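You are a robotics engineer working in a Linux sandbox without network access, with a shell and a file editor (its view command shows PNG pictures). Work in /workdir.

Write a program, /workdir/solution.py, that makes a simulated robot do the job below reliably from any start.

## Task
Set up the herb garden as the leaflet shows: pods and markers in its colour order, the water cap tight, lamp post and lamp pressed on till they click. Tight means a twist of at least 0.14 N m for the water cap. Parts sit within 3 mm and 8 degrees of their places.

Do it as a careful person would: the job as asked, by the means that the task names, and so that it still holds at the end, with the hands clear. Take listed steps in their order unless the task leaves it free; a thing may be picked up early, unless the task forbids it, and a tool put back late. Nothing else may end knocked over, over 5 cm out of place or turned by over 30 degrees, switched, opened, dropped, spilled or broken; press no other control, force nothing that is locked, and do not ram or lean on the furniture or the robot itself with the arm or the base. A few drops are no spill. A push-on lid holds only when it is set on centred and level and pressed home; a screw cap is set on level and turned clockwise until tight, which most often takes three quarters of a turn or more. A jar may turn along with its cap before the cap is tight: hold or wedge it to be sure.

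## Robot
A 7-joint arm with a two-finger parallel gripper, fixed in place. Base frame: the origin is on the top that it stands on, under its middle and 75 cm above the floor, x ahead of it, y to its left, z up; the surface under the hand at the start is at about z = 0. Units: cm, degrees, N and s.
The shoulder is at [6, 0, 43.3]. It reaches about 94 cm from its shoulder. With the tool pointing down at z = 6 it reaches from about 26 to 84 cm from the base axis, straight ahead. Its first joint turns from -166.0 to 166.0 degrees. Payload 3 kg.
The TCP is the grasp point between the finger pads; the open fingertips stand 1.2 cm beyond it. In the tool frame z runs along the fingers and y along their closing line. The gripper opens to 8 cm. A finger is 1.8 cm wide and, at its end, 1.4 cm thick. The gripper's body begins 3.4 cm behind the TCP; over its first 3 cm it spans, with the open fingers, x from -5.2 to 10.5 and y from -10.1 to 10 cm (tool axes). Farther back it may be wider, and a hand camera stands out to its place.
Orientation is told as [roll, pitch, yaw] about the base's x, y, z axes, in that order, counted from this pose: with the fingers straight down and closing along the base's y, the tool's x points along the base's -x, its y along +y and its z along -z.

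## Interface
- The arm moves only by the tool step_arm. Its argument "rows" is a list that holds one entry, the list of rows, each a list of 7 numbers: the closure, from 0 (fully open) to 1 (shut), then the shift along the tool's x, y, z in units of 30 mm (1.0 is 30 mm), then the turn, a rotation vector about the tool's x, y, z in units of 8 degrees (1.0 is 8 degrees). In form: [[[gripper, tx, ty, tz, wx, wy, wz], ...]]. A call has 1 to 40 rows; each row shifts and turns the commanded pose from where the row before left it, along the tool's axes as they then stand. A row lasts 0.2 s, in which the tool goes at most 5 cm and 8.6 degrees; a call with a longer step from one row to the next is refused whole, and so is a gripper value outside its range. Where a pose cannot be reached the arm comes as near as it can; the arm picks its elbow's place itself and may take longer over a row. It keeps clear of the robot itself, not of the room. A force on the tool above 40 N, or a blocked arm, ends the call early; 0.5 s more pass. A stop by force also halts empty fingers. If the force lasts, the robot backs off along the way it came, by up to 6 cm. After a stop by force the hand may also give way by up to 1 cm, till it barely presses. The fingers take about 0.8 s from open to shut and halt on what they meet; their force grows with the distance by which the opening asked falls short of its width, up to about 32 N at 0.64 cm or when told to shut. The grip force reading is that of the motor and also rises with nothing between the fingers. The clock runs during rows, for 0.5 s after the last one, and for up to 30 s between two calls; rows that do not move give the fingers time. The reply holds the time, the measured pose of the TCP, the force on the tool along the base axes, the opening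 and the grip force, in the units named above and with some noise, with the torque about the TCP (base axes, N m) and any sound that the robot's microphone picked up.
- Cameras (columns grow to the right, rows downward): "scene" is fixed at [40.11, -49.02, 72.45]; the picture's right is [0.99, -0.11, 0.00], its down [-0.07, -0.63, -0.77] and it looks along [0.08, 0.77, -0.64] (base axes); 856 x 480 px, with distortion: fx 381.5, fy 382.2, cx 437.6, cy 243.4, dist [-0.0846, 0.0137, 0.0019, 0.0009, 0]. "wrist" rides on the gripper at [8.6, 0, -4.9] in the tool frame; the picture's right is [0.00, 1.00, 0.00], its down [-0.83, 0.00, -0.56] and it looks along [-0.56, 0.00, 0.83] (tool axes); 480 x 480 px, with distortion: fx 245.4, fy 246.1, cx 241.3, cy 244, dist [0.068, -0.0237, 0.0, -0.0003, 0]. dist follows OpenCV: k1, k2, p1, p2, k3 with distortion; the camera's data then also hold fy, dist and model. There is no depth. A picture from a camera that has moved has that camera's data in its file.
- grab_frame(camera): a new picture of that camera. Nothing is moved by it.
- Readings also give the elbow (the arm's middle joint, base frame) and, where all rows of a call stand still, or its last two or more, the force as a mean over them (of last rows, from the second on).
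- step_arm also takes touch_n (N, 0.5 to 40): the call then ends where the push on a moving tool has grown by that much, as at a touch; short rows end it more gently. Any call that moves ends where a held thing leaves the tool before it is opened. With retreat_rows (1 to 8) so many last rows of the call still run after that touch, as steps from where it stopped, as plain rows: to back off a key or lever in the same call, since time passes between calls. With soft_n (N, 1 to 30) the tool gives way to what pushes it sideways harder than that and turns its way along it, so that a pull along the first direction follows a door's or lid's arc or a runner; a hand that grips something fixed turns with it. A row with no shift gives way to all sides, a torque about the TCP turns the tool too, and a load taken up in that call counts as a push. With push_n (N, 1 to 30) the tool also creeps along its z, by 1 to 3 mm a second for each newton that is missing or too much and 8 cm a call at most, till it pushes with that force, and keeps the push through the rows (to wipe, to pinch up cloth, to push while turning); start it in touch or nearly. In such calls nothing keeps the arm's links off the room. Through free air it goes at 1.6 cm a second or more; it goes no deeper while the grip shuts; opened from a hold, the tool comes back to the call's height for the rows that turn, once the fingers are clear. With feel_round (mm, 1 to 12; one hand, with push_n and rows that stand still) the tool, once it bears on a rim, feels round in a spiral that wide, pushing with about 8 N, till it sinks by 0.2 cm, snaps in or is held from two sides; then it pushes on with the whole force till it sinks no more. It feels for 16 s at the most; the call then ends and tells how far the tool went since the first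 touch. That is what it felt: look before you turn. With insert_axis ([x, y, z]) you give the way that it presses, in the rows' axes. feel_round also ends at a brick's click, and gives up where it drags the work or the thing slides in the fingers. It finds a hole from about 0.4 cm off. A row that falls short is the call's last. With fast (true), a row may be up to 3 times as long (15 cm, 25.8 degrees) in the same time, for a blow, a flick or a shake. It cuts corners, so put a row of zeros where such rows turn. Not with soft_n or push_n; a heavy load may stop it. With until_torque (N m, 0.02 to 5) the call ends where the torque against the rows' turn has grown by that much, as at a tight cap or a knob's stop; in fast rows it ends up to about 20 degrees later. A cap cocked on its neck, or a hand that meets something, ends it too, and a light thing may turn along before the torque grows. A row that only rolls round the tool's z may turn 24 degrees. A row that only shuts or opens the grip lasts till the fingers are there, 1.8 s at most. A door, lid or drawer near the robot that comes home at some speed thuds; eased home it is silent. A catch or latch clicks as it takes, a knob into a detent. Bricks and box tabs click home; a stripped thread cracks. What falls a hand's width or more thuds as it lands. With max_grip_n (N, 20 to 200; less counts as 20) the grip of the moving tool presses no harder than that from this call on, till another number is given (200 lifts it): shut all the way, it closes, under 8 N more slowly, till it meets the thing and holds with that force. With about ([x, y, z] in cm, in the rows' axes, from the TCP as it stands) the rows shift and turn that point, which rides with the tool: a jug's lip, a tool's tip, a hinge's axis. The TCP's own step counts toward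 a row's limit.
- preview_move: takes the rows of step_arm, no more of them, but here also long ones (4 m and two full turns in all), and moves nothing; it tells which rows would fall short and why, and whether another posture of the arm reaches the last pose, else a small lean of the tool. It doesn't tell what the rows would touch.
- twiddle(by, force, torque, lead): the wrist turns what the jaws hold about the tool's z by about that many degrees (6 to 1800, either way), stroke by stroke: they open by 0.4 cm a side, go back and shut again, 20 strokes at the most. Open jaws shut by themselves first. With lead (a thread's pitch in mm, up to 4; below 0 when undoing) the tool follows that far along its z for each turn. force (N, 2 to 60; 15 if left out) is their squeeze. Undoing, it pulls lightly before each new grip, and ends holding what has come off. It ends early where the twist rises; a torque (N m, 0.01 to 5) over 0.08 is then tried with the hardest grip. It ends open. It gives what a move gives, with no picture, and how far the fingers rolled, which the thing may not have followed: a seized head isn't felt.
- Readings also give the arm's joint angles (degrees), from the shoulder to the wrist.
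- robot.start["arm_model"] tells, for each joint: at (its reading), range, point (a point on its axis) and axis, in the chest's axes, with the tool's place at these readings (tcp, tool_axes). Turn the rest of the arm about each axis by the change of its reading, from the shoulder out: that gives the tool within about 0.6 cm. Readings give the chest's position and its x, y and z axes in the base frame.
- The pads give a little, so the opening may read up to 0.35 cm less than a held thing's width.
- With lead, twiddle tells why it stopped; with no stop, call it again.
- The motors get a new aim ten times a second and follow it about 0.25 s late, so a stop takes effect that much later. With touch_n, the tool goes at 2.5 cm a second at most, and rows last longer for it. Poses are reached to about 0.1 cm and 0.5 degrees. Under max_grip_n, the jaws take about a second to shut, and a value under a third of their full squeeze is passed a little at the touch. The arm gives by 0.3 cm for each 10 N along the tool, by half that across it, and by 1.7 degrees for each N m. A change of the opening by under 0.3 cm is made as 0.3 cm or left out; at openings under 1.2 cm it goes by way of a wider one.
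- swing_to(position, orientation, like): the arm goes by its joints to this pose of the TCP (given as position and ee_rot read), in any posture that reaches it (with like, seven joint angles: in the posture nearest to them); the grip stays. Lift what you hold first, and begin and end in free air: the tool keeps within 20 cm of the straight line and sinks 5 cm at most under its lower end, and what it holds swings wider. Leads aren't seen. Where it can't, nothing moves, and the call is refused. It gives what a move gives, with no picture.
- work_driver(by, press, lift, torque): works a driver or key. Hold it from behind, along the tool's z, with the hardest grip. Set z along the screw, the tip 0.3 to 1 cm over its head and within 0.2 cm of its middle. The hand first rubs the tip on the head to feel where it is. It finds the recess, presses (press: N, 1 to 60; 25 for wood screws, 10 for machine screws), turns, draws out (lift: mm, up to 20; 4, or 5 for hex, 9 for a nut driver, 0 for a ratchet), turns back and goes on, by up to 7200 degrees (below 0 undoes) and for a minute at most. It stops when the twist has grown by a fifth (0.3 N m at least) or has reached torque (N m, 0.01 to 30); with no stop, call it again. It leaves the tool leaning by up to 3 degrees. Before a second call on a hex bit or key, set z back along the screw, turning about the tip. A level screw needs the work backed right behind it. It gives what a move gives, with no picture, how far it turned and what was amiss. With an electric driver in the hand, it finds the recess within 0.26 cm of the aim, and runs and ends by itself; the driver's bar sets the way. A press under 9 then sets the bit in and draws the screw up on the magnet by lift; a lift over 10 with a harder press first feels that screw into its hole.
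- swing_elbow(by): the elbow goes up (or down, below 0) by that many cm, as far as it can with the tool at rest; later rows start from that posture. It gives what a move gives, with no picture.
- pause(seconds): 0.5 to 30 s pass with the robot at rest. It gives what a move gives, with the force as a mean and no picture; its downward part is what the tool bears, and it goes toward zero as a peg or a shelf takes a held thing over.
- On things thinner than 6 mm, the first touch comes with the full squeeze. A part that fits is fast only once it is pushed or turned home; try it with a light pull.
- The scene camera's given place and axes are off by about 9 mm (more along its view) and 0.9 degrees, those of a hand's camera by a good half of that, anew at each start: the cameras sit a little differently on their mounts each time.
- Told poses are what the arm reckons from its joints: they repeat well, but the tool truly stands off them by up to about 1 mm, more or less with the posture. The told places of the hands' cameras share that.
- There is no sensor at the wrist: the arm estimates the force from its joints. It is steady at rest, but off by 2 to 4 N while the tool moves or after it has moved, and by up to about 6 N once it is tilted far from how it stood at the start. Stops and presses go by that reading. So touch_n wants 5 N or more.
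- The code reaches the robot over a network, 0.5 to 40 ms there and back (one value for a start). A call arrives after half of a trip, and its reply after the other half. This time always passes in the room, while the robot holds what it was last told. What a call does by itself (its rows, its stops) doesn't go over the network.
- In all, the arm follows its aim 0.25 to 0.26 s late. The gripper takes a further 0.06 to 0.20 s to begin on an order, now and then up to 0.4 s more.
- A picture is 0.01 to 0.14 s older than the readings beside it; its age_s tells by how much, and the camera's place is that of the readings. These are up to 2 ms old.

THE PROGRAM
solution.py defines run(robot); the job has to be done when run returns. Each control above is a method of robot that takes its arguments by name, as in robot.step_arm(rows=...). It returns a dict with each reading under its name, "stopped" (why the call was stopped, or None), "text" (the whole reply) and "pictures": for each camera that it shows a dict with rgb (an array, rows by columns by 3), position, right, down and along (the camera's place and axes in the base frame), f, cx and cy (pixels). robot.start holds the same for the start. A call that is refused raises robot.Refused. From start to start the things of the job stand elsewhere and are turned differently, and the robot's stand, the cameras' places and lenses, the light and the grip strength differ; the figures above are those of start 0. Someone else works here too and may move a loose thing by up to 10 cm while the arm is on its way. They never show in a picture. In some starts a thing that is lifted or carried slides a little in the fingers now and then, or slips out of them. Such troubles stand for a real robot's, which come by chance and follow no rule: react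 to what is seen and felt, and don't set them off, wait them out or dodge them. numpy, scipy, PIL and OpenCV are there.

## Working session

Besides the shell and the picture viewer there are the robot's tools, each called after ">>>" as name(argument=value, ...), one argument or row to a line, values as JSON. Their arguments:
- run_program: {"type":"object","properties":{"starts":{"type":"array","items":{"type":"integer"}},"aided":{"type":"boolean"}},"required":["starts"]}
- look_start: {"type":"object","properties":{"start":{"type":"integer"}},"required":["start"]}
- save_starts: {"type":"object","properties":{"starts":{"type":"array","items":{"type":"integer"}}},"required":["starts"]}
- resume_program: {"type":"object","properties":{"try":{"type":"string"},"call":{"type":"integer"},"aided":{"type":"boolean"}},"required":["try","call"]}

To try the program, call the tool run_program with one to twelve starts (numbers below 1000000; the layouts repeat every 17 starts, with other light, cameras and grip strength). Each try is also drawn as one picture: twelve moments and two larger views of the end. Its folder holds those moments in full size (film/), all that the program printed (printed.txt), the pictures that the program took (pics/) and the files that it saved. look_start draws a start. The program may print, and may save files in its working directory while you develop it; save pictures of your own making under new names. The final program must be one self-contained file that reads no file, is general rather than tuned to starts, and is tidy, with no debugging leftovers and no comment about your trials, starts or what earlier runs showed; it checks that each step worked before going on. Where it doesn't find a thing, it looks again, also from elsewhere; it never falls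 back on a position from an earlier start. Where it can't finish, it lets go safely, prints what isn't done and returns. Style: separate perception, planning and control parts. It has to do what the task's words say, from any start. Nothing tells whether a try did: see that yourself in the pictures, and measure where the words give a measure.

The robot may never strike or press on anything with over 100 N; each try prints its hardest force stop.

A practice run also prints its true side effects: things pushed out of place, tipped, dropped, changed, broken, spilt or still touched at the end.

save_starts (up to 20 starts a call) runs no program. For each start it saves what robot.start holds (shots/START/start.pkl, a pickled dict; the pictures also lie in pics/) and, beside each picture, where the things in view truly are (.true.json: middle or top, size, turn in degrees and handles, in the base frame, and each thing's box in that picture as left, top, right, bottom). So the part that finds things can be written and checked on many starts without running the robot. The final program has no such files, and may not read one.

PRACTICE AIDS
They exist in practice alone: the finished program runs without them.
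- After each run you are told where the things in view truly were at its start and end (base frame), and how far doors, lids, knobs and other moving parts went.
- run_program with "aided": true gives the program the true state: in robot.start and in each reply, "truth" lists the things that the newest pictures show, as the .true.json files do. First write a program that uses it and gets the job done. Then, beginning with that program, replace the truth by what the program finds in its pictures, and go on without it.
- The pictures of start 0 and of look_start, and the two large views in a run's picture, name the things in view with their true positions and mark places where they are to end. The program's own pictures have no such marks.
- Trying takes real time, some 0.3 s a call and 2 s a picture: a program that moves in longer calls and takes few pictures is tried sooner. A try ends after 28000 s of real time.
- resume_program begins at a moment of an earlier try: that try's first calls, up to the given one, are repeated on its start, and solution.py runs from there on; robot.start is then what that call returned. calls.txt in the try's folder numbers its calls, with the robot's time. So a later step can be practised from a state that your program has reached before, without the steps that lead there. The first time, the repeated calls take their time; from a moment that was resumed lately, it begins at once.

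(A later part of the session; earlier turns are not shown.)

```bash
cd /workdir && sed -n 420,700p src/50_planning.py
```

```text
    spots = board(np.stack(grid, -1).reshape(-1, 3))
    merit = np.minimum(others.distance(spots), 11) - 0.2 * abs(off_axis(spots) - 42) - 0.02 * np.linalg.norm(spots - part.middle, axis=1)
    merit -= 3 * kind.long * (scene.trough.inv()(spots)[:, 0] * scene.trough.inv()(part.middle)[0] < 0)
    best, found = np.argsort(-merit)[:250], []
    for R in turns:
        skin = kind.cloud.points @ R.T
        p = np.c_[spots[:, :2] - (R @ Z)[:2] * kind.height / 2, np.full(len(spots), BOARD_TOP - skin[:, 2].min())]
        ends = board.inv()(p[best, None] + [skin.min(0), skin.max(0)])
        fit = best[(abs(ends[..., :2]) < BOARD.half[:2] + 3).all((1, 2))]
        fit = fit[others.clearance(kind.cloud, p[fit], np.broadcast_to(R, (len(fit), 3, 3)), 2.0, 1.5) > 1.5]
        apart = fit[np.linalg.norm(p[fit] - p[fit[:1]], axis=1) > 7]
        found += [(merit[k], Pose(p[k], R)) for k in (*fit[:1], *apart[:1])]
    return [pose for value, pose in found if value > max(value for value, _ in found) - 2.5]


@dataclass
class Move:
    """What is to be done with a part next: it goes to its seat or, without one, to a station."""
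    part: Part
    goals: list
    lead: float
    worst: float                # the lowest score of a transfer that will do
    seat: Seat = None
    rough: bool = False
    transfer: Transfer = None


def seating(part, seats, worst):
    seat = next(s for s in seats if s.colour == part.colour)
    return Move(part, [seat.pose * Pose(R=about(2, yaw)) for yaw in part.facings], seat.lead, worst, seat)


def parking(scene, part, lying):
    return Move(part, *stations(scene, part, lying), -16, rough=lying and not part.upright)


def fetching(scene, part):
    """A part that lies awkwardly is taken into the open just as it lies."""
    return Move(part, free_spots(scene, part, part.pose.R), 0.0, -25, rough=True)


def moves_toward(scene, parts, seats):
    """The moves that bring one of the parts nearer to its seat, the better ones first."""
    steady = [part for part in parts if not part.tumbled]
    yield from (seating(part, seats, -6.5) for part in steady if part.upright)
    yield from (parking(scene, part, part.pose.R[2, 2] < -0.7) for part in steady if not part.upright or part.parkings <= part.kind.long)
    yield from (seating(part, seats, -25) for part in steady if part.upright)
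    yield from (seating(part, seats, -10) for part in steady if not part.upright)
    yield from (fetching(scene, part) for part in parts if part.tumbled or not part.upright and not part.parkings)
    yield from (seating(part, seats, -25) for part in steady if not part.upright)


def moves_aside(scene, part):
    yield from (parking(scene, part, lying) for lying in (False, True) if not part.tumbled)
    yield fetching(scene, part)


def first_feasible(scene, moves, banned):
    for move in moves:
        move.transfer = move.goals and plan_transfer(scene, move, banned)
        print('      option', move.part, 'seat' if move.seat else 'rough' if move.rough else 'station', len(move.goals), move.transfer and round(move.transfer.score, 1)) #dev
        if move.transfer:
            return move
    return None


def blockers_of(scene, part, seats, banned):
    """The loose things that have to go before a part can be moved."""
    def is_free_without(others):
        rest = replace(scene, parts=[other for other in scene.parts if other not in others])
        return first_feasible(rest, moves_toward(rest, [part], seats), banned) is not None

    distances = {other: Obstacles(other.solids()).distance(part.middle) for other in scene.loose()
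                 if other is not part and not other.racked}
    blockers = sorted((other for other in distances if distances[other] < 14), key=distances.get)
    if not blockers or not is_free_without(blockers):
        return []
    for other in blockers[::-1]:
        rest = [blocker for blocker in blockers if blocker is not other]
        blockers = rest if rest and is_free_without(rest) else blockers
    return blockers


def plan_move(scene, seats, banned):
    """The next move toward filling one of the seats."""
    def room(part):
        others = Obstacles([s for other in scene.loose() if other is not part for s in other.solids()])
        return np.sort(others.distances(part.middle)[:, 0])[:3].clip(0, 8).sum()

    parts = sorted(scene.parts_for(seats), key=lambda part: (not part.upright, -room(part)))
    return first_feasible(scene, itertools.chain(
        moves_toward(scene, parts, seats),
        (move for part in parts for other in blockers_of(scene, part, seats, banned) for move in moves_aside(scene, other)),
        (move for part in parts if not part.racked for move in moves_aside(scene, part))), banned)


def will_be_handy(scene, lamp):
    """Whether the lamp can still be taken with ease once all else is in place and the trough has slid a little toward it."""
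    slid = Pose(0.5 * unit((lamp.middle - scene.trough.p) * [1, 0, 0]))
    seated = [replace(seat.filled(), pose=slid * seat.pose) for seat in scene.seats if seat.kind is not LAMP]
    later = replace(scene, trough=slid * scene.trough, parts=seated + [lamp], steps=[])
    return first_feasible(later, [replace(parking(later, lamp, False), worst=-9)], []) is not None


def plan_ahead(scene, banned):
    """The move along its length that the lamp needs so as not to be hemmed in by the parts before it; or None."""
    lamp = next((part for part in scene.loose() if part.kind is LAMP and part.upright and not part.tumbled), None)
    if not lamp or will_be_handy(scene, lamp):
        return None
    others = things_round(scene, lamp)
    goals = (lamp.pose * Pose(shift * Y) for shift in (6, -6, 4.5, -4.5, 9, -9, 12, -12))
    return first_feasible(scene, (Move(lamp, [goal], 0.0, -16) for goal in goals
                                  if others.clearance(LAMP.cloud, *stacked([goal]), 1.0)[0] > 0.6
                                  and will_be_handy(scene, replace(lamp, pose=goal))), banned)


def gentle_stops(a, b):
    """The ends of the pieces into which a swing is cut so that a load hardly sways in any."""
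    share = np.linspace(0, 1, 9)[:, None]
    for count in range(1, 6):
        stops = np.linspace(a, b, count + 1)
        ups = [link_frames(s + share * (t - s))[0][6][:, 2] for s, t in zip(stops, stops[1:])]
        if all((up * unit(up[0] + share * (up[-1] - up[0]))).sum(1).min() > np.cos(np.radians(6.5)) for up in ups):
            break
    return list(stops[1:])


class Router:
    """Finds swings of the arm that keep the hand, its load and the links off all things."""

    def __init__(self, obstacles, opening, load=None):
        self.obstacles = obstacles
        self.clouds = [HAND, fingers(opening)] + ([load] if load else [])
        self.loaded = load is not None
        self.random = np.random.default_rng(0)
        self.refused = []

    def room(self, q):
        R, _, _, p = link_frames(q)
        room = np.minimum(arm_room(self.obstacles, q), body_room(p, R[6]) + SWING_MARGIN)
        for cloud in self.clouds:
            if room.min() > 0:
                room = np.minimum(room, self.obstacles.clearance(cloud, p, R[6], 3.5))
        return room

    def is_free(self, a, b):
        """Whether the swing from a to b is short and keeps more clearance the farther it is from its ends."""
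        travel = abs(b - a) @ [0.9, 0.9, 0.7, 0.7, 0.4, 0.4, 0.25]
        share = np.linspace(0, 1, int(travel / 2.0) + 3)
        q = a + share[:, None] * (b - a)
        p = link_frames(q)[3]
        if (np.linalg.norm(p - p[0] - share[:, None] * (p[-1] - p[0]), axis=1).max() > 14
                or p[:, 2].min() < min(p[0, 2], p[-1, 2]) - 3):
            return False
        if len(q) > 12 and self.room(q[3:-3:6]).min() < 0.3:
            return False
        room = self.room(q)
        needed = np.minimum.reduce([np.full(len(q), SWING_MARGIN), room[0] - 0.2 + 0.1 * share * travel,
                                    room[-1] - 0.2 + 0.1 * (1 - share) * travel])
        return bool((room >= needed).all() and room.min() > 0)

    def straight_way(self, q, target):
        """A way for rows that rises as little as it needs to and then leads straight over the target, or None."""
        start = tool_at(q)
        for rise in (0, 3, 6, 9):
            way = [start, start.moved(rise * Z), target.moved(max(start.p[2] + rise - target.p[2], 0) * Z), target]
            trail = trails(q[None], way)[:, 0]
            if smooth(trail) and self.room(trail).min() > min(self.room(trail[[0, -1]]).min() - 0.2, 1.0) > 0:
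                return way[1:]
        return None

    def via(self, a, b):
        """A random posture in free air, more or less between two others."""
        share = self.random.uniform(-0.1, 1.1)
        middle = a + np.clip(share, 0, 1) * (b - a)
        tool = tool_at(middle)
        if self.random.random() < 0.3:
            q = middle + self.random.normal(0, 15, 7)
        else:
            shift = self.random.normal(0, 3, 3) + self.random.uniform(0, 14) * Z
            shift += self.random.uniform(0, 1) * max(34 - off_axis(tool.p), 0) * unit((tool.p - SHOULDER) * [1, 1, 0])
            upright = turn(self.random.uniform(0, 0.8) * turn_of(turn_onto(tool.R[:, 2], -Z)))
            options = postures(tool.moved(shift).turned(upright), 6.0)
            options = options[swingable(options)]
            if not len(options):
                return None
            q = options[(abs(options - middle) @ JOINT_WEIGHT + posture_cost(options)).argmin()]
        sound = swingable(q) and q[3] < 161 and all(abs(q - other).max() >= 8 for other in self.refused)
        if self.loaded and family_of(a) == family_of(b) != family_of(q):
            return None
        return q if sound and self.room(q[None])[0] > 2 * SWING_MARGIN else None

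    def route(self, start, goals):
        """Postures that lead from the start to one of the goals, or None."""
        for q in self.refused:
            goals = goals[abs(goals - q).max(1) >= 8]
        if not len(goals):
            return None
        goals = goals[np.argsort(abs(goals - start) @ JOINT_WEIGHT * 0.3 + posture_cost(goals))]
        distinct = [goals[0]]
        for q in goals:
            if len(distinct) < 3 and abs(q - np.array(distinct)).max(1).min() > 35:
                distinct.append(q)
        for goal in distinct:
            if self.is_free(start, goal):
                return self.stops([start, goal])
            trees = [[start]], [[goal]]
            for _ in range(70):
                q = self.via(start, goal)
                if q is None:
                    continue
                links = []
                for tree in trees:
                    near = sorted(tree, key=lambda path: abs(path[-1] - q) @ JOINT_WEIGHT + 40 * len(path))[:2]
                    links.append(next((path for path in near if self.is_free(path[-1], q)), None))
                    if links[-1]:
                        tree.append(links[-1] + [q])
                if all(links):
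                    return self.stops(links[0] + [q] + links[1][::-1])
        return None

    def stops(self, path):
        for k in range(len(path) - 2, 0, -1):
            if len(path) > 3 and self.is_free(path[k - 1], path[k + 1]):
                path = path[:k] + path[k + 1:]
        return [q for a, b in zip(path, path[1:]) for q in (gentle_stops(a, b) if self.loaded else [b])]
```

```bash
cd /workdir && cat src/60_control.py
```

```text
# ======================================================================================
# Control
# ======================================================================================

CAP_TORQUE = 0.2            # N m; tight is 0.14
CAP_OPENING = 5.2
LEAST_TURN = 270            # a cap that is hard to turn before this sits cocked
MOST_TURN = 1500            # one that is not tight by then has not caught the thread
LEAN = 0.2                  # how far a marker's top can be pushed aside in the rack


class Trouble(Exception):
    """A step did not go as planned."""


class NoWay(Trouble):
    """The arm does not get to a pose of the tool."""

    def __init__(self, pose):
        super().__init__(f'no way to {pose.p.round(1)}')
        self.pose = pose


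class Slip(Trouble):
    """A part has left the fingers."""


def reading_pose(reply):
    return Pose(reply['position'], Rotation.from_euler('xyz', reply['ee_rot'], degrees=True).as_matrix() @ DOWN)


class Arm:
    """Moves the arm, and keeps track of the pose that it was last told (its aim)."""

    def __init__(self, robot):
        self.robot = robot
        self.clicks = 0
        self.note(robot.start)
        self.aim = self.tool
        self.closure = 1 - self.gap / FULL_OPENING

    def note(self, reply):
        self.reply = reply
        self.tool = reading_pose(reply)
        self.q = np.array(reply['joint angles'], float)
        self.gap = float(reply['finger_gap'])
        self.force = np.array(reply['contact_force'], float)
        heard = ' '.join(line for line in reply['text'].splitlines() if line.startswith('heard'))
        self.clicks += 'snap' in heard or 'click' in heard
        tell_reply(self) #dev

    def rows_through(self, poses):
        rows = []
        for a, b in zip(poses, poses[1:]):
            step = a.inv() * b
            rows.append([float(v) for v in (np.clip(self.closure, 0, 1), *(step.p / 3), *(turn_of(step.R) / 8))])
        return rows

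    def still(self, count):
        return self.rows_through([self.aim] * (count + 1))

    def run(self, rows, **options):
        self.note(self.robot.step_arm(rows=[rows], **options))

    def follow(self, poses, **options):
        """Goes through the poses, one a row. False if it was stopped or fell short."""
        poses = [self.aim] + list(poses)
        for k in range(0, len(poses) - 1, 40):
            stretch = poses[k:k + 41]
            self.run(self.rows_through(stretch), **options)
            shift, angle = self.tool.gap_to(stretch[-1])
            if self.reply['stopped'] or shift > 0.6 or angle > 2.5:
                self.aim = self.tool
                return False
            self.aim = stretch[-1]
        return True

    def glide(self, way, step=1.2, **options):
        return self.follow(along([self.aim] + list(way), step, min(5.0, 8 * step))[1:], **options)

    def can_glide(self, way):
        rows = self.rows_through(along([self.aim] + list(way), 2.0, 7.0))
        verdict = self.robot.preview_move(rows=[rows[:40]])['text']
        if 'every row is in reach' not in verdict: print('      preview', self.q, verdict[:400]) #dev
        return 'every row is in reach' in verdict

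    def settle(self, target, point=(0, 0, 0), tolerance=0.04):
        """Trims the aim till the point (tool frame) stands where it would with the tool at the target."""
        for _ in range(4):
            error = target(point) - self.tool(point)
            if np.linalg.norm(error[:2]) < tolerance and abs(error[2]) < 2 * tolerance:
                break
            self.follow([self.aim.moved(0.7 * error)] * 2)

    def rest(self):
        """Takes over the pose in which a call that moves by itself has left the tool."""
        self.aim = self.tool

    def swing(self, q):
        target = tool_at(q)
        with warnings.catch_warnings():
            warnings.simplefilter('ignore')
            angles = Rotation.from_matrix(target.R @ DOWN).as_euler('xyz', degrees=True)
        self.note(self.robot.swing_to(position=target.p.tolist(), orientation=angles.tolist(), like=q.tolist()))
        shift, angle = self.tool.gap_to(target)
        arrived = not self.reply['stopped'] and shift < 0.6 and angle < 2.5
        self.aim = target if arrived else self.tool
        return arrived

    def trace(self, q):
        """Takes the tool along the way of a swing by rows; the arm then picks its posture itself."""
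        travel = abs(q - self.q) @ [1.0, 1.0, 1.0, 1.0, 0.5, 0.5, 0.5]
        way = [tool_at(s) for s in np.linspace(self.q, q, int(travel / 6) + 2)[1:]]
        return self.can_glide(way) and self.glide(way, 2.5)

    def open_to(self, opening):
        self.closure = 1 - opening / FULL_OPENING
        if abs(self.gap - opening) > 0.1:
            self.run(self.still(2))

    def shut(self):
        self.closure = 1.0
        self.run(self.still(3))


@dataclass
class Hold:
    """A part in the fingers."""
    part: Part
    pose: Pose                  # of the part, in the tool's frame
    grasp: Grasp
    gap: float
    known: bool = True          # False once it has shifted in a way that is not known


class Pilot:
    """Takes the hand through the room and does the single motions of the job."""

    def __init__(self, arm, scene):
        self.arm, self.scene = arm, scene
        self.hold = None
        self.way_out = []       # back to free air, while the hand is down among the things

    def held_part(self):
        return replace(self.hold.part, pose=self.arm.tool * self.hold.pose, depth=0.0)

    def check_hold(self):
        if self.hold and self.arm.gap < min(0.5 * self.hold.gap, 0.35):
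            part, self.hold = self.hold.part, None
            raise Slip(f'the {part} slipped out of the fingers')
        if self.hold and self.hold.known and abs(self.arm.gap - self.hold.gap) > 0.6:
            self.hold.known = False
            raise Trouble(f'the {self.hold.part} has shifted in the fingers')

    def swing(self, router, q):
        try:
            arrived = self.arm.swing(q)
        except self.arm.robot.Refused:
            print('      refused', self.arm.q, q) #dev
            router.refused.append(q)
            arrived = self.arm.trace(q)
        self.check_hold()
        return arrived

    def slide(self, router, target):
        """Goes straight to a pose by rows; False if it can't set out."""
        way = router.straight_way(self.arm.q, target)
        if not way or not self.arm.can_glide(way):
            return False
        self.arm.glide(way, 0.6, touch_n=14)
        return True

    def climb(self, router):
        """Goes up a little unless that makes the room tighter; False if it does not."""
        way = [self.arm.aim, self.arm.aim.moved(3 * Z)]
        room = router.room(trails(self.arm.q[None], way)[:, 0])
        return (room[0] < 0 or room.min() > min(room[0] - 0.2, 0.5)) and self.arm.glide(way[1:], 0.6, touch_n=8)

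    def go_toward(self, router, goals):
        """One attempt to get to one of the postures; False if there is no way. A long load goes straight if it can."""
        arm, target = self.arm, tool_at(goals[0])
        if self.hold and self.hold.part.kind.long and arm.tool.gap_to(target)[1] < 30 and self.slide(router, target):
            return True
        route = router.route(arm.q, goals)
        for q in route or []:
            if not self.swing(router, q) or abs(arm.q - q).max() > 20:
                break
        return bool(route) or bool(self.hold) and (self.slide(router, target) or arm.tool.p[2] < 16 and self.climb(router))

    def travel(self, goals):
        """Takes the arm to one of the postures, which are all of one pose of the tool."""
        arm, target = self.arm, tool_at(goals[0])
        load = self.hold and Cloud(self.hold.pose(self.hold.part.kind.cloud.points))
        router = Router(self.scene.obstacles(), round(arm.gap, 1), load)
        for _ in range(8):
            for least in [0.4] + [0.0] * 6:
                if router.room(arm.q[None])[0] > least or not self.climb(router):
                    break
            went = self.go_toward(router, goals)
            self.check_hold()
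            shift, angle = arm.tool.gap_to(target)
            if shift < 0.6 and angle < 2.5:
                return
            if went and 'force' in (arm.reply['stopped'] or ''):
                self.climb(router)
                break
            if not went:
                break
        raise NoWay(target)

    def approach(self, access, opening=None):
        """Goes to the start of an access, and makes sure that the arm can follow it from there."""
        way = with_roll(access.way, access.tight)
        if opening is not None:
            self.arm.open_to(min(opening, self.arm.gap))
        try:
            self.travel(access.postures)
        except NoWay:
            raise NoWay(way[-1]) from None
        room = arm_room(self.scene.obstacles(), trails(self.arm.q[None], way)[:, 0])
        if room.min() < 0.5 - SWAY or not self.arm.can_glide(way[1:]):
            raise NoWay(way[-1])
        if opening is not None:
            self.arm.open_to(opening)

    def creep(self, target, step, touch=7):
        """Moves to a pose unless it touches something first."""
        arrived = self.arm.glide([target], step, touch_n=touch)
        self.check_hold()
        return arrived

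    def descend(self, way, point=(0, 0, 0)):
        """From free air to the pose just clear of the part."""
        self.way_out = [way[0]]
        if not self.creep(way[1], 0.6, 8):
            raise Trouble('the hand met something on its way down')
        self.way_out = [way[1], way[0]]
        self.arm.settle(way[1], point)

    def withdraw(self):
        way, self.way_out = self.way_out, []
        for pose, step in zip(way, (0.3, 0.9)):
            if pose is way[-1] or pose.p[2] > self.arm.aim.p[2]:
                self.arm.glide([pose], step)
                self.check_hold()

    def reach(self, tool):
        """The last bit of the way, straight down."""
        self.arm.settle(tool.moved((self.way_out[0].p - tool.p)[2] * Z))
        if not self.creep(self.arm.aim.moved((tool.p - self.arm.tool.p)[2] * Z), 0.2, 6):
            if (self.arm.tool.p - tool.p)[2] > 0.2:
                raise Trouble('the fingers met something on their way down')
            self.arm.glide([self.arm.aim.moved(0.12 * Z)])

    def wedge_in(self, tool, opening, marker, tight):
        """The last bit of the way to a marker in the rack. The hand rolls so that one pad's edge dips into the gap,
        nudges the marker aside as far as its slot lets it lean, and rolls back as the finger goes in."""
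        arm, edge = self.arm, leading_edge(tool, opening, marker, tight)
        corner = marker.pose(MARKER.height * Z) + MARKER.solids[1].half[1] * tight
        out, down = (corner - tool(edge)) @ tight, (corner - tool(edge))[2]
        above = tool.turned(wedge_roll(tight), tool(edge)).moved((out + 0.3) * tight + (down + 0.5) * Z)
        arm.glide([above], 0.4)
        arm.settle(above, edge)
        self.creep(arm.aim.moved(-0.95 * Z), 0.1, 5)
        print('      dipped', (arm.tool(edge) - corner) @ tight, (arm.tool(edge) - corner)[2], 'of', -down, arm.force) #dev
        if arm.tool(edge)[2] > corner[2] - 0.08:
            raise Trouble('the finger did not dip in between the markers')
        arm.glide([arm.aim.moved(-((arm.aim(edge) - corner) @ tight + 1.2 * LEAN) * tight)], 0.25)
        print('      nudged', (arm.tool(edge) - corner) @ tight, (arm.tool(edge) - corner)[2], arm.force) #dev
        entered = tool.moved((arm.aim(edge) - tool(edge)) @ tight * tight + max(-down - 0.4, 0) * Z)
        self.creep(entered, 0.25, 16)
        print('      entered', (arm.tool(edge) - corner) @ tight, (arm.tool(edge) - corner)[2], arm.force, arm.tool.gap_to(tool)) #dev
        if arm.tool(edge)[2] < corner[2] - 0.2:
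            self.creep(tool.moved(-1.4 * LEAN * tight), 0.25, 16)
        print('      wedged', (arm.tool(edge) - corner) @ tight, (arm.tool(edge) - corner)[2], arm.force, arm.tool.gap_to(tool)) #dev
        if arm.tool(edge)[2] > tool(edge)[2] + 0.25:
            raise Trouble('the finger did not get in between the markers')

    def grip(self, part, grasp):
        """Shuts the fingers on a part; they centre it and square it up between them."""
        self.arm.shut()
        if self.arm.gap < 0.2 or abs(self.arm.gap - grasp.width + 0.1) > (1.5 if grasp.rough else 0.4):
            gap = self.arm.gap
            self.arm.open_to(grasp.opening)
            raise Trouble(f'the fingers closed to {gap:.1f} cm on the {part}')
        print('      gripped', self.arm.gap, self.arm.force) #dev
        pose = self.arm.tool.inv() * part.pose
        pose = pose.turned(turn_onto(pose.R @ grasp.pose.R[:, 1], Y), PAD_MIDDLE * Z)
        pose.p[1] = grasp.pose.inv().p[1]
        self.hold = Hold(part, pose, replace(grasp, pose=pose.inv()), self.arm.gap, not grasp.rough)

    def height_over(self, goal):
        return self.held_part().pose.p[2] - goal.p[2]

    def lower(self, goal, lead):
        """Lowers the held part till it bears, slowly where it enters and where it ends. Returns how high it stayed."""
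        heights = [self.height_over(goal)]
        while heights[-1] > -0.7:
            h = heights[-1]
            heights.append(h - (0.3 if h > lead + 0.9 else 0.25 if 0.6 < h < lead - 1.5 else 0.12))
        self.arm.follow([self.arm.aim.moved((h - heights[0]) * Z) for h in heights[1:]], touch_n=6)
        self.check_hold()
        return self.height_over(goal)

    def feel_in(self, goal, width):
        """Feels round for the opening that the held part goes into. Returns how high it stayed."""
        self.arm.run(self.arm.still(3), push_n=8, feel_round=width, insert_axis=(self.arm.aim.R.T @ -Z).tolist())
        self.arm.rest()
        self.check_hold()
        return self.height_over(goal)

    def let_go(self):
        """Opens the fingers; returns the part where it then is."""
        part, opening = self.held_part(), self.hold.grasp.opening
        self.hold = None
        self.arm.open_to(opening)
        if self.way_out:
            self.way_out[0] = self.arm.aim.moved(max((self.way_out[0].p - self.arm.aim.p)[2], 2.0) * Z)
        return part

    def set_down(self):
        """The last resort: lowers the held part onto whatever is below it, and lets go."""
        self.way_out = [self.arm.aim] * 2
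        self.arm.glide([self.arm.aim.moved(-self.arm.aim.p[2] * Z)], 0.4, touch_n=6)
        self.let_go()

    def press(self, height):
        """Comes down from that height over a part and presses it with the fingertips, harder and harder, till it clicks."""
        arm, clicks, unloaded = self.arm, self.arm.clicks, self.arm.force[2]
        if self.creep(arm.aim.moved(-(height + 0.8) * Z), 0.15, 5):
            raise Trouble('there was nothing to press on')
        start = arm.tool.p[2]
        print('      touched', arm.tool.p, arm.force) #dev
        for _ in range(40):
            if arm.clicks > clicks or arm.force[2] - unloaded > 33 or arm.reply['stopped'] and arm.force[2] > 20:
                break
            if start - arm.tool.p[2] > 2.5:
                raise Trouble('the part gave way under the fingers')
            rows = arm.rows_through([arm.aim, arm.aim.moved(-0.12 * Z)])
            arm.aim = arm.aim.moved(-0.12 * Z)
            arm.run(rows)
        print('      pressed', arm.tool.p, arm.force, arm.clicks - clicks) #dev
        return arm.clicks > clicks

    def twiddle(self, angle):
        """Turns the cap between the fingers, and leaves them open with their way out straight up.
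        Returns how far they rolled, and whether they stopped at the torque asked."""
        arm = self.arm
        reply = arm.robot.twiddle(by=angle, force=25, torque=CAP_TORQUE * (1 if angle > 0 else 3), lead=10 * CAP_LEAD * np.sign(angle))
        arm.note(reply)
        arm.rest()
        arm.open_to(CAP_OPENING)
        self.way_out = [arm.aim.moved(2 * Z), arm.aim.moved(6 * Z)]
        return np.sign(angle) * abs(float(reply.get('fingers rolled', 0))), 'torque asked' in (reply['stopped'] or '')
```

```bash
cd /workdir && cat src/70_job.py
```

```text
# ======================================================================================
# The job
# ======================================================================================

# Poses of the tool (place, yaw, pitch) to look for the trough from; and, counted from it, to look at all things from.
FIRST_LOOKS = [((38, 15, 30), 0, 30), ((38, -8, 30), 0, 30), ((38, 38, 30), 0, 30), ((46, 15, 36), 0, 20), ((34, 15, 36), 60, 25)]
SURVEY = [((2, 2, 18), -60, 25), ((4, -13, 13), 0, 15), ((-4, -34, 17), 0, 30), ((8, -34, 17), 15, 30), ((2, -20, 17), 60, 30),
          ((0, 2, 24), 30, 10), ((-10, 15, 17), 90, 15), ((-10, 22, 17), 30, 30), ((-10, 29, 17), 0, 30), ((-4, 36, 17), -15, 30)]
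GONE = 0.25         # a part in plain view that matches worse than this is not where it was
MOST_ROUNDS, MOST_TROUBLES, MOST_REPEATS = 140, 40, 6


class Lookout:
    """Takes the hand's camera to where it is needed, and keeps the scene true to what it shows."""

    def __init__(self, pilot):
        self.pilot, self.arm, self.scene = pilot, pilot.arm, pilot.scene
        self.eye = Eye()
        self.doubts = []        # places where the scene may be wrong
        self.rounds = 0
        self.post_measured = False

    def look(self):
        picture = self.arm.robot.grab_frame(camera='wrist')['pictures']['wrist']
        log_picture(self, picture) #dev
        return View(self.eye, picture, self.arm.tool, self.arm.gap)

    def look_from(self, poses, most_cost=np.inf):
        """A view from the first of the poses that the arm gets to, in a list; empty if there is none."""
        obstacles = self.scene.obstacles()
        for goals in itertools.islice(filter(len, (free_postures(obstacles, pose, most_cost) for pose in poses)), 2):
            try:
                self.pilot.travel(goals)
            except NoWay:
                continue
            self.arm.open_to(FULL_OPENING)
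            return [self.look()]
        return []

    def look_round(self, place, height, count=3):
        views = []
        for poses in viewpoints(place, height):
            views += self.look_from(poses, 45) if len(views) < count else []
        return views

    def tour(self):
        """Views of the whole work space; each tour takes them from somewhat other places."""
        aside = 4 * (self.rounds > 0) * about(2, 140 * self.rounds) @ X
        self.rounds += 1
        return [view for p, yaw, pitch in SURVEY
                for view in self.look_from(tool_pose(self.scene.trough.p + p + aside + rise * Z, yaw, pitch) for rise in (0, 6, 12))]

    def survey(self):
        """Finds the trough, learns how the camera sits, reads the leaflet and finds the parts."""
        scene, views = self.scene, []
        for p, yaw, pitch in FIRST_LOOKS:
            views = self.look_from([tool_pose(p, yaw, pitch)])
            scene.trough = views and find_trough(views[0])
            if scene.trough:
                break
        else:
            raise Trouble('the trough was not found')
        scene.unseen = 19.0
        views += self.tour()
        scene.trough = fit_trough(views, scene.trough, Obstacles([]), (1.2, 0.8, 0.5, 0.3, 0.2, 0.1, 0.1), True)
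        print('   trough', scene.trough.p, turn_of(scene.trough.R), 'mount', self.eye.mount.p, turn_of(self.eye.mount.R), match_of(TROUGH_LOOKS, scene.trough, views, Obstacles([]))) #dev
        if match_of(TROUGH_LOOKS, scene.trough, views, Obstacles([])).share < 0.6:
            raise Trouble('the views of the trough do not agree')
        self.eye.balance = balance_of(views, scene.trough)
        order = next(filter(None, (read_leaflet(view, scene.trough) for view in self.leaflet_views(views))), None)
        if not order:
            raise Trouble('the leaflet could not be read')
        scene.steps = steps_of(scene.trough, order)
        self.take_stock(views, AREA)
        if scene.missing():
            scene.unseen = 19.0
            self.take_stock(views + self.tour(), AREA)

    def leaflet_views(self, views):
        yield from views
        for y, x in itertools.product((-13, 0, 13), (5, 0)):
            yield from self.look_from([tool_pose(self.scene.trough((x, y, 14)), 0, 15)])

    def take_stock(self, views, area):
        """Drops the parts that are not where they were, and looks for all that are missing."""
        scene = self.scene
        scene.unseen = 0.0
        self.track(views)
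        for part in scene.loose():
            if self.is_gone(part, views):
                scene.remove(part)
        search = scene.missing() and Search(views, area)
        for kind, colour, count in scene.missing():
            count -= sum(self.claim(seat, views) for seat in scene.seats if (seat.kind, seat.colour) == (kind, colour) and not seat.part)
            for part in search.find(kind, colour, count, scene) if count > 0 else []:
                scene.add(part)
                print('      found', part, part.middle, 'axis', part.pose.R[:, 2], 'yaw %.0f' % turn_of(part.pose.R)[2], part.depth, part.sure) #dev
        print('   missing', [(k.name, c, n) for k, c, n in scene.missing()]) #dev

    def track(self, views):
        """Follows the trough, which slides a little whenever something is pushed into it."""
        pose, match = track_trough(views, self.scene, [self.pilot.held_part()] if self.pilot.hold else [])
        print('      track', (pose.p - self.scene.trough.p)[:2], turn_of(pose.R)[2], '%.2f %.0f' % (match.share, match.visible)) #dev
        if match.visible > 3 * PLAIN and match.share > 0.7:
            self.scene.move_trough(pose)

    def claim(self, seat, views):
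        """Whether the views show a part in the seat; it is then taken into the scene."""
        if not seat.tried:
            return False
        part, match = fit_part(seat.filled(), views, self.scene.obstacles(), FINE, (0.3, 0.3, 0.4, 0, 0, 0))
        print('      claim', part, part.pose.p - seat.pose.p, match) #dev
        if match.share > 0.45 and np.linalg.norm(part.pose.p - seat.pose.p) < 1.0:
            seat.part = seat.filled()
            self.scene.parts.append(seat.part)
        return seat.part is not None

    def is_gone(self, part, views):
        _, match = fit_part(part, views, self.scene.obstacles(part), FINE[1:])
        if match.visible > 2 * PLAIN and match.share < 0.4: print('      weak', part, part.middle, match) #dev
        return match.visible > (5 if part.looks.tint == 'white' else 2) * PLAIN and match.share < GONE and not match.views

    def lose(self, part, why):
        self.scene.remove(part)
        self.doubts.append(part.middle)
        raise Trouble(f'the {part} {why}')

    def beware(self):
        """A long part that is missing may stick up anywhere."""
        self.scene.unseen = 26.0 * any(kind.long for kind, _, _ in self.scene.missing())

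    def search_all(self):
        self.beware()
        self.take_stock(self.tour(), AREA)

    def study(self, place):
        """Looks closely at a place from several sides and puts the scene right there."""
        self.beware()
        views, scene = self.look_round(place, 21), self.scene
        doubtful = [part for part in scene.loose() if not part.sure and np.linalg.norm(part.middle - place) < 7]
        known = [part for part in scene.parts if part not in doubtful]
        scene.parts = list(known)
        self.take_stock(views, np.clip(place[:2, None] + [-25, 25], AREA[:, :1], AREA[:, 1:]))
        for part in scene.parts:
            if part not in known and np.linalg.norm(part.middle - place) < 7:
                part.sure = True
                part.parkings = max((old.parkings for old in doubtful if old.kind is part.kind), default=0)

    def check_round(self, part, view):
        """Makes sure that the loose things round a part are still where they were."""
        for other in self.scene.loose():
            if other is not part and np.linalg.norm(other.middle - part.middle) < 20 and self.is_gone(other, [view]):
                self.lose(other, 'is no longer where it was')

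    def locate(self, part, views):
        """Updates the pose of a part from close views, of which the last is new. Returns the change."""
        things = self.scene.obstacles(part)
        fitted, match = refit(part, views, things)
        latest = match_of(part.looks, fitted.pose, views[-1:], things, floor_of(part))
        print('      locate', part, fitted.middle - part.middle, turn_of(fitted.pose.R @ part.pose.R.T), '%.2f %.0f / %.2f %.0f' % (match.share, match.visible, latest.share, latest.visible)) #dev
        if latest.visible > PLAIN and latest.share < GONE:
            self.lose(part, 'is no longer where it was')
        if match.visible < PLAIN or match.share < 0.45:
            return Pose()
        change, (shift, angle) = fitted.pose * part.pose.inv(), part.pose.gap_to(fitted.pose)
        part.pose = fitted.pose
        if shift > 0.7 or angle > 8:
            raise Trouble(f'the {part} stands otherwise than thought')
        return change

    def check_held(self, view, suspect):
        """Puts the hold right if the part has slid in the fingers."""
        hold = self.pilot.hold
        slid = fit_held(self.pilot.held_part(), view, self.scene.obstacles(), suspect)
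        if slid:
            hold.pose = self.arm.tool.inv() * slid.pose
            hold.grasp = replace(hold.grasp, pose=hold.pose.inv())

    def check_seated(self, seat):
        """Makes sure that a part that has been let go is in its seat."""
        views = [self.look()]
        self.track(views)
        part, match = fit_part(seat.part, views, self.scene.obstacles(seat.part), FINE, (0.3, 0.3, 0.1, 0, 0, 0))
        print('      seated', part, part.pose.p - seat.pose.p, '%.2f %.0f' % (match.share, match.visible)) #dev
        if match.visible > PLAIN and match.share < GONE:
            self.lose(seat.part, 'is not seen in its place')

    def measure_post(self, post):
        """The pose of the mounted post, with its lean."""
        views = self.look_round(post.pose(15 * Z), 15, 2)
        self.track(views)
        fitted, match = fit_part(post, views, self.scene.obstacles(post), FINE, (0.1, 0.1, 0.05, 0.7, 0.7, 1.5), Pose(post.pose(post.depth * Z)))
        print('      post top', fitted.pose(16.8 * Z), 'was', post.pose(16.8 * Z), turn_of(fitted.pose.R), match) #dev
        self.post_measured = True
        if match.share > 0.45:
            post.pose = fitted.pose
        return post.pose

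    def inspect(self):
        """Whether all parts are seen in their seats."""
        views = [view for y in (-11, 9) for view in self.look_round(self.scene.trough((-2, y, 3)), 24, 1)]
        self.track(views)
        for seat in self.scene.seats:
            print('      inspect', seat.part, (lambda f: (f[0].pose.p - seat.pose.p, '%.2f %.0f' % (f[1].share, f[1].visible)))(fit_part(seat.part, views, self.scene.obstacles(seat.part), FINE, (0.3, 0.3, 0.3, 0, 0, 0)))) #dev
            if self.is_gone(seat.part, views):
                self.lose(seat.part, 'is not seen in its place')
        return True


class Gardener:
    """Does the leaflet's steps in their order, and gets over what goes wrong on the way."""

    def __init__(self, robot):
        self.arm, self.scene = Arm(robot), Scene()
        self.pilot = Pilot(self.arm, self.scene)
        self.lookout = Lookout(self.pilot)
        self.banned = []        # poses of the tool that did not work
        self.restarts = 0       # of the cap on its thread
        self.looks_ahead = 3    # how often it may still be tried to move the lamp in good time
        self.finished = False

    def work(self):
        troubles = collections.Counter()
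        for _ in range(MOST_ROUNDS):
            try:
                self.advance()
            except (Trouble, self.arm.robot.Refused) as trouble:
                print(f'{self.arm.reply["time_s"]:.0f} s: {trouble}')
                troubles[str(trouble)] += 1
                if isinstance(trouble, NoWay):
                    self.banned.append(trouble.pose)
                if isinstance(trouble, Slip):
                    self.lookout.doubts.append(np.r_[self.arm.tool.p[:2], 4.0])
            if self.finished or sum(troubles.values()) > MOST_TROUBLES or max(troubles.values(), default=0) > MOST_REPEATS:
                break

    def advance(self):
        """Does the next thing that is due."""
        scene = self.scene
        step = next((step for step in scene.steps if not all(seat.part and seat.fast for seat in step)), [])
        seats = [seat for seat in step if not seat.part]
        wanted = scene.parts_for(seats)
        unsure = [part for part in wanted if not part.sure]
        if self.pilot.way_out:
            self.pilot.withdraw()
        elif self.pilot.hold:
            self.put_down()
        elif not scene.steps:
            self.lookout.survey()
        elif self.lookout.doubts:
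            self.lookout.study(self.lookout.doubts.pop())
        elif not step:
            self.finished = self.lookout.inspect()
        elif not seats:
            self.fasten(step[0])
        elif len(wanted) < len(seats):
            self.lookout.search_all()
            if any(kind is seats[0].kind for kind, _, _ in scene.missing()):
                raise Trouble(f'a {seats[0].kind.name} is not to be seen')
        elif unsure and len(unsure) == len(wanted) or any(not part.upright and part.middle[2] > 6 for part in unsure):
            self.lookout.study(unsure[0].middle)
        else:
            move = seats[0].kind is MARKER and self.early_move() or plan_move(scene, seats, self.banned)
            if not move:
                for part in wanted:
                    part.sure = False
                raise Trouble(f'no way was found to take a {seats[0].kind.name}')
            tell_move(self, move) #dev
            if not move.part.sure:
                self.lookout.study(move.part.middle)
            elif move.seat and move.part.kind is LAMP and not self.lookout.post_measured:
                move.seat.pose = self.lookout.measure_post(scene.steps[-2][0].part) * LAMP_ON_POST
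            else:
                trough = scene.trough
                self.take(move.part, move.transfer)
                self.bring(move, trough)

    def early_move(self):
        """What is to be done with the lamp before the markers go in beside it."""
        move = self.looks_ahead and plan_ahead(self.scene, self.banned)
        self.looks_ahead = self.looks_ahead - 1 if move else 0
        return move

    def reach_for(self, part, access, opening):
        """Brings the open fingers down to a part, looking at it on the way."""
        pilot, lookout = self.pilot, self.lookout
        if part.kind.round:
            part.pose = access.goal
        pilot.approach(access, opening)
        views = [lookout.look()]
        before = part.pose
        lookout.track(views)
        lookout.locate(part, views)
        change = part.pose * before.inv()
        lookout.check_round(part, views[0])
        way = [access.way[0]] + [change * pose for pose in access.way[1:]]
        if self.scene.obstacles(part).clearance(HAND, *stacked(along(way, 0.5, 3.0)), 1.0).min() < HAND_MARGIN / 2:
            raise Trouble(f'there is less room at the {part} than thought')
        try:
            pilot.descend(way)
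            change = lookout.locate(part, views + [lookout.look()])
            if access.tight is None:
                pilot.reach(change * way[2])
            else:
                pilot.wedge_in(change * way[2], opening, part, access.tight)
        except Trouble:
            self.banned.append(way[2])
            raise

    def take(self, part, transfer):
        self.reach_for(part, transfer.pick, transfer.grasp.opening)
        try:
            self.pilot.grip(part, transfer.grasp)
        except Trouble as trouble:
            self.lookout.lose(part, f'was missed: {trouble}')
        self.scene.remove(part)
        self.lookout.post_measured = False
        if transfer.pick.tight is not None:
            self.arm.glide([self.arm.aim.moved(1.4 * LEAN * transfer.pick.tight)])
        self.pilot.withdraw()

    def access_to(self, goals, lead):
        """A way to one of the goals; with a load the wrist is turned over only if there is no other."""
        hold, obstacles = self.pilot.hold, self.scene.obstacles()
        site = Site(obstacles, hold.part.kind, goals, lead, [hold.grasp], self.banned)
        return site.best_access([family_of(self.arm.q)]) or site.best_access(range(3))

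    def carry_over(self, access, trough, suspect=False):
        """Carries the held part to just above its goal, which was planned with the trough at that pose. Returns the goal
        as it is seen from there; None if the part has slid so far in the fingers that the way has to be planned anew."""
        pilot, lookout = self.pilot, self.lookout
        pilot.approach(access)
        view = lookout.look()
        if pilot.hold.known:
            lookout.check_held(view, suspect)
        lookout.track([view])
        goal = self.scene.trough * trough.inv() * access.goal
        change = goal * pilot.hold.pose.inv() * access.way[2].inv()
        if np.linalg.norm(turn_of(change.R)) > 3:
            return None
        pilot.descend([access.way[0]] + [change * pose for pose in access.way[1:]], pilot.hold.pose.p)
        return goal

    def insert(self, goal, lead):
        """Lowers the held part into its place; False if it stays on top."""
        pilot = self.pilot
        height = pilot.lower(goal, lead)
        print('      lowered %.2f of %.2f' % (height, lead)) #dev
        if lead and height > 0.3:
            height = pilot.feel_in(goal, 5)
            print('      felt %.2f' % height, 'off', pilot.held_part().pose.p - goal.p) #dev
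            if np.linalg.norm((pilot.held_part().pose.p - goal.p)[:2]) > 0.9 or height < -0.9:
                return False
        return not lead or height < max(0.55, (0.2 if pilot.hold.part.kind is DOME else 0.45) * lead)

    def bring(self, move, trough):
        """Takes the held part to its goal, which was planned with the trough at that pose, and lets it go there."""
        pilot, clicks = self.pilot, self.arm.clicks
        goals = [trough.inv() * goal for goal in move.goals]
        access, misses = move.transfer.place, 0
        for attempt in range(5):
            if attempt or family_of(self.arm.q) != family_of(access.postures[0]):
                trough = self.scene.trough
                access = self.access_to([trough * goal for goal in goals], move.lead)
            try:
                goal = access and self.carry_over(access, trough, misses > 0)
                if goal:
                    if move.seat:
                        move.seat.tried = True
                    if self.insert(goal, move.lead):
                        break
                    self.banned += access.way[2:] * (misses > 0)
                    misses += 1
                    pilot.withdraw()
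            except NoWay as trouble:
                self.banned.append(trouble.pose)
        else:
            raise Trouble(f'the {move.part} did not go in')
        part = self.leave(goal, move.lead)
        if move.seat:
            move.seat.part = part
            move.seat.fast = part.kind not in (CAP, POST, LAMP) or part.kind is not CAP and self.arm.clicks > clicks
        pilot.withdraw()
        if move.seat:
            self.lookout.check_seated(move.seat)

    def leave(self, goal, lead):
        """Lets the held part go, and takes it into the scene."""
        part = self.pilot.let_go()
        part = replace(part, pose=goal, depth=lead, parkings=part.parkings + 1, sure=bool(lead) or part.upright and part.kind is not DOME)
        self.scene.parts.append(part)
        return part

    def put_down(self):
        """Sets the held part down at a station or, failing that, on a free spot just as it is held or where it was taken."""
        part, taken, known = self.pilot.held_part(), self.pilot.hold.part, self.pilot.hold.known
        options = (stations(self.scene, part, lying) for lying in (not part.upright, part.upright) if known)
        for goals, lead in itertools.chain(options, [(free_spots(self.scene, part, part.pose.R), 0.0), ([taken.pose], taken.depth)]):
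            access = goals and self.access_to(goals, lead)
            try:
                goal = access and self.carry_over(access, self.scene.trough)
            except NoWay as trouble:
                self.banned.append(trouble.pose)
                continue
            if goal and self.insert(goal, lead):
                self.leave(goal, lead).sure = bool(lead)
                return
            self.pilot.withdraw()
        raise Trouble(f'there is no place to put the {part} down')

    def access_from_above(self, part, height, opening, families):
        grasp = Grasp(Pose((part.kind.height + height) * Z, DOWN), opening, opening)
        goals = [part.pose * Pose(R=about(2, yaw)) for yaw in range(0, 360, 360 if part.kind.round else 45)]
        site = Site(self.scene.obstacles(part), part.kind, goals, part.depth, [grasp], self.banned)
        access = site.best_access(families) or site.best_access(range(3))
        if not access:
            raise Trouble(f'no way was found to the top of the {part}')
        tell_access(self, access) #dev
        return access

    def screw(self, seat):
        """Gives the cap one more turn or less; one that binds early is undone to begin anew. With the wrist turned over
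        toward its stop in the cap's direction, the last joint does the turning and the arm keeps still."""
        cap = seat.part
        self.reach_for(cap, self.access_from_above(cap, 0.3, CAP_OPENING, [1]), CAP_OPENING)
        rolled, hard = self.pilot.twiddle(360)
        turned = seat.turned + rolled
        print('      turned', turned, hard, self.arm.tool.p, self.arm.q) #dev
        if hard and turned < LEAST_TURN and self.restarts < 2:
            self.restarts += 1
            self.pilot.twiddle(-turned - 90)
            turned, hard = 0.0, False
        sunk = np.minimum(CAP_LEAD * np.array([seat.turned, turned]) / 360, CAP_THREAD)
        cap.pose = seat.pose = seat.pose.moved((sunk[0] - sunk[1]) * Z)
        seat.turned, seat.fast = turned, hard
        return hard or rolled > 350 and turned < MOST_TURN

    def press(self, seat):
        access = self.access_from_above(seat.part, TIP, 0.0, range(3))
        self.pilot.approach(access, 0.0)
        self.pilot.descend(access.way)
        seat.fast = self.pilot.press((access.way[1].p - access.way[2].p)[2])
        return seat.fast

    def fasten(self, seat):
        """Screws the cap on, or presses the post or the lamp on till it clicks."""
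        went_well = self.screw(seat) if seat.kind is CAP else self.press(seat)
        self.pilot.withdraw()
        self.arm.open_to(FULL_OPENING)
        self.lookout.check_seated(seat)
        if not went_well:
            raise Trouble(f'the {seat.part} is not fast yet')

    def finish(self):
        """Lets go of what is still held, takes the hand clear and tells what is not done."""
        pilot = self.pilot
        for action in (pilot.withdraw, self.put_down, self.put_down, pilot.set_down, pilot.withdraw):
            try:
                if pilot.hold or action == pilot.withdraw:
                    action()
            except (Trouble, self.arm.robot.Refused) as trouble:
                print(trouble)
        undone = [seat for seat in self.scene.seats if not (seat.part and seat.fast)]
        if self.finished:
            print('The herb garden is set up.')
        elif not self.scene.steps:
            print('Not done: nothing has been set up.')
        else:
            print('Not done:', ', '.join(str(seat.filled()) for seat in undone) or 'the last check')


def run(robot):
    gardener = Gardener(robot)
    gardener.work()
    gardener.finish()
```

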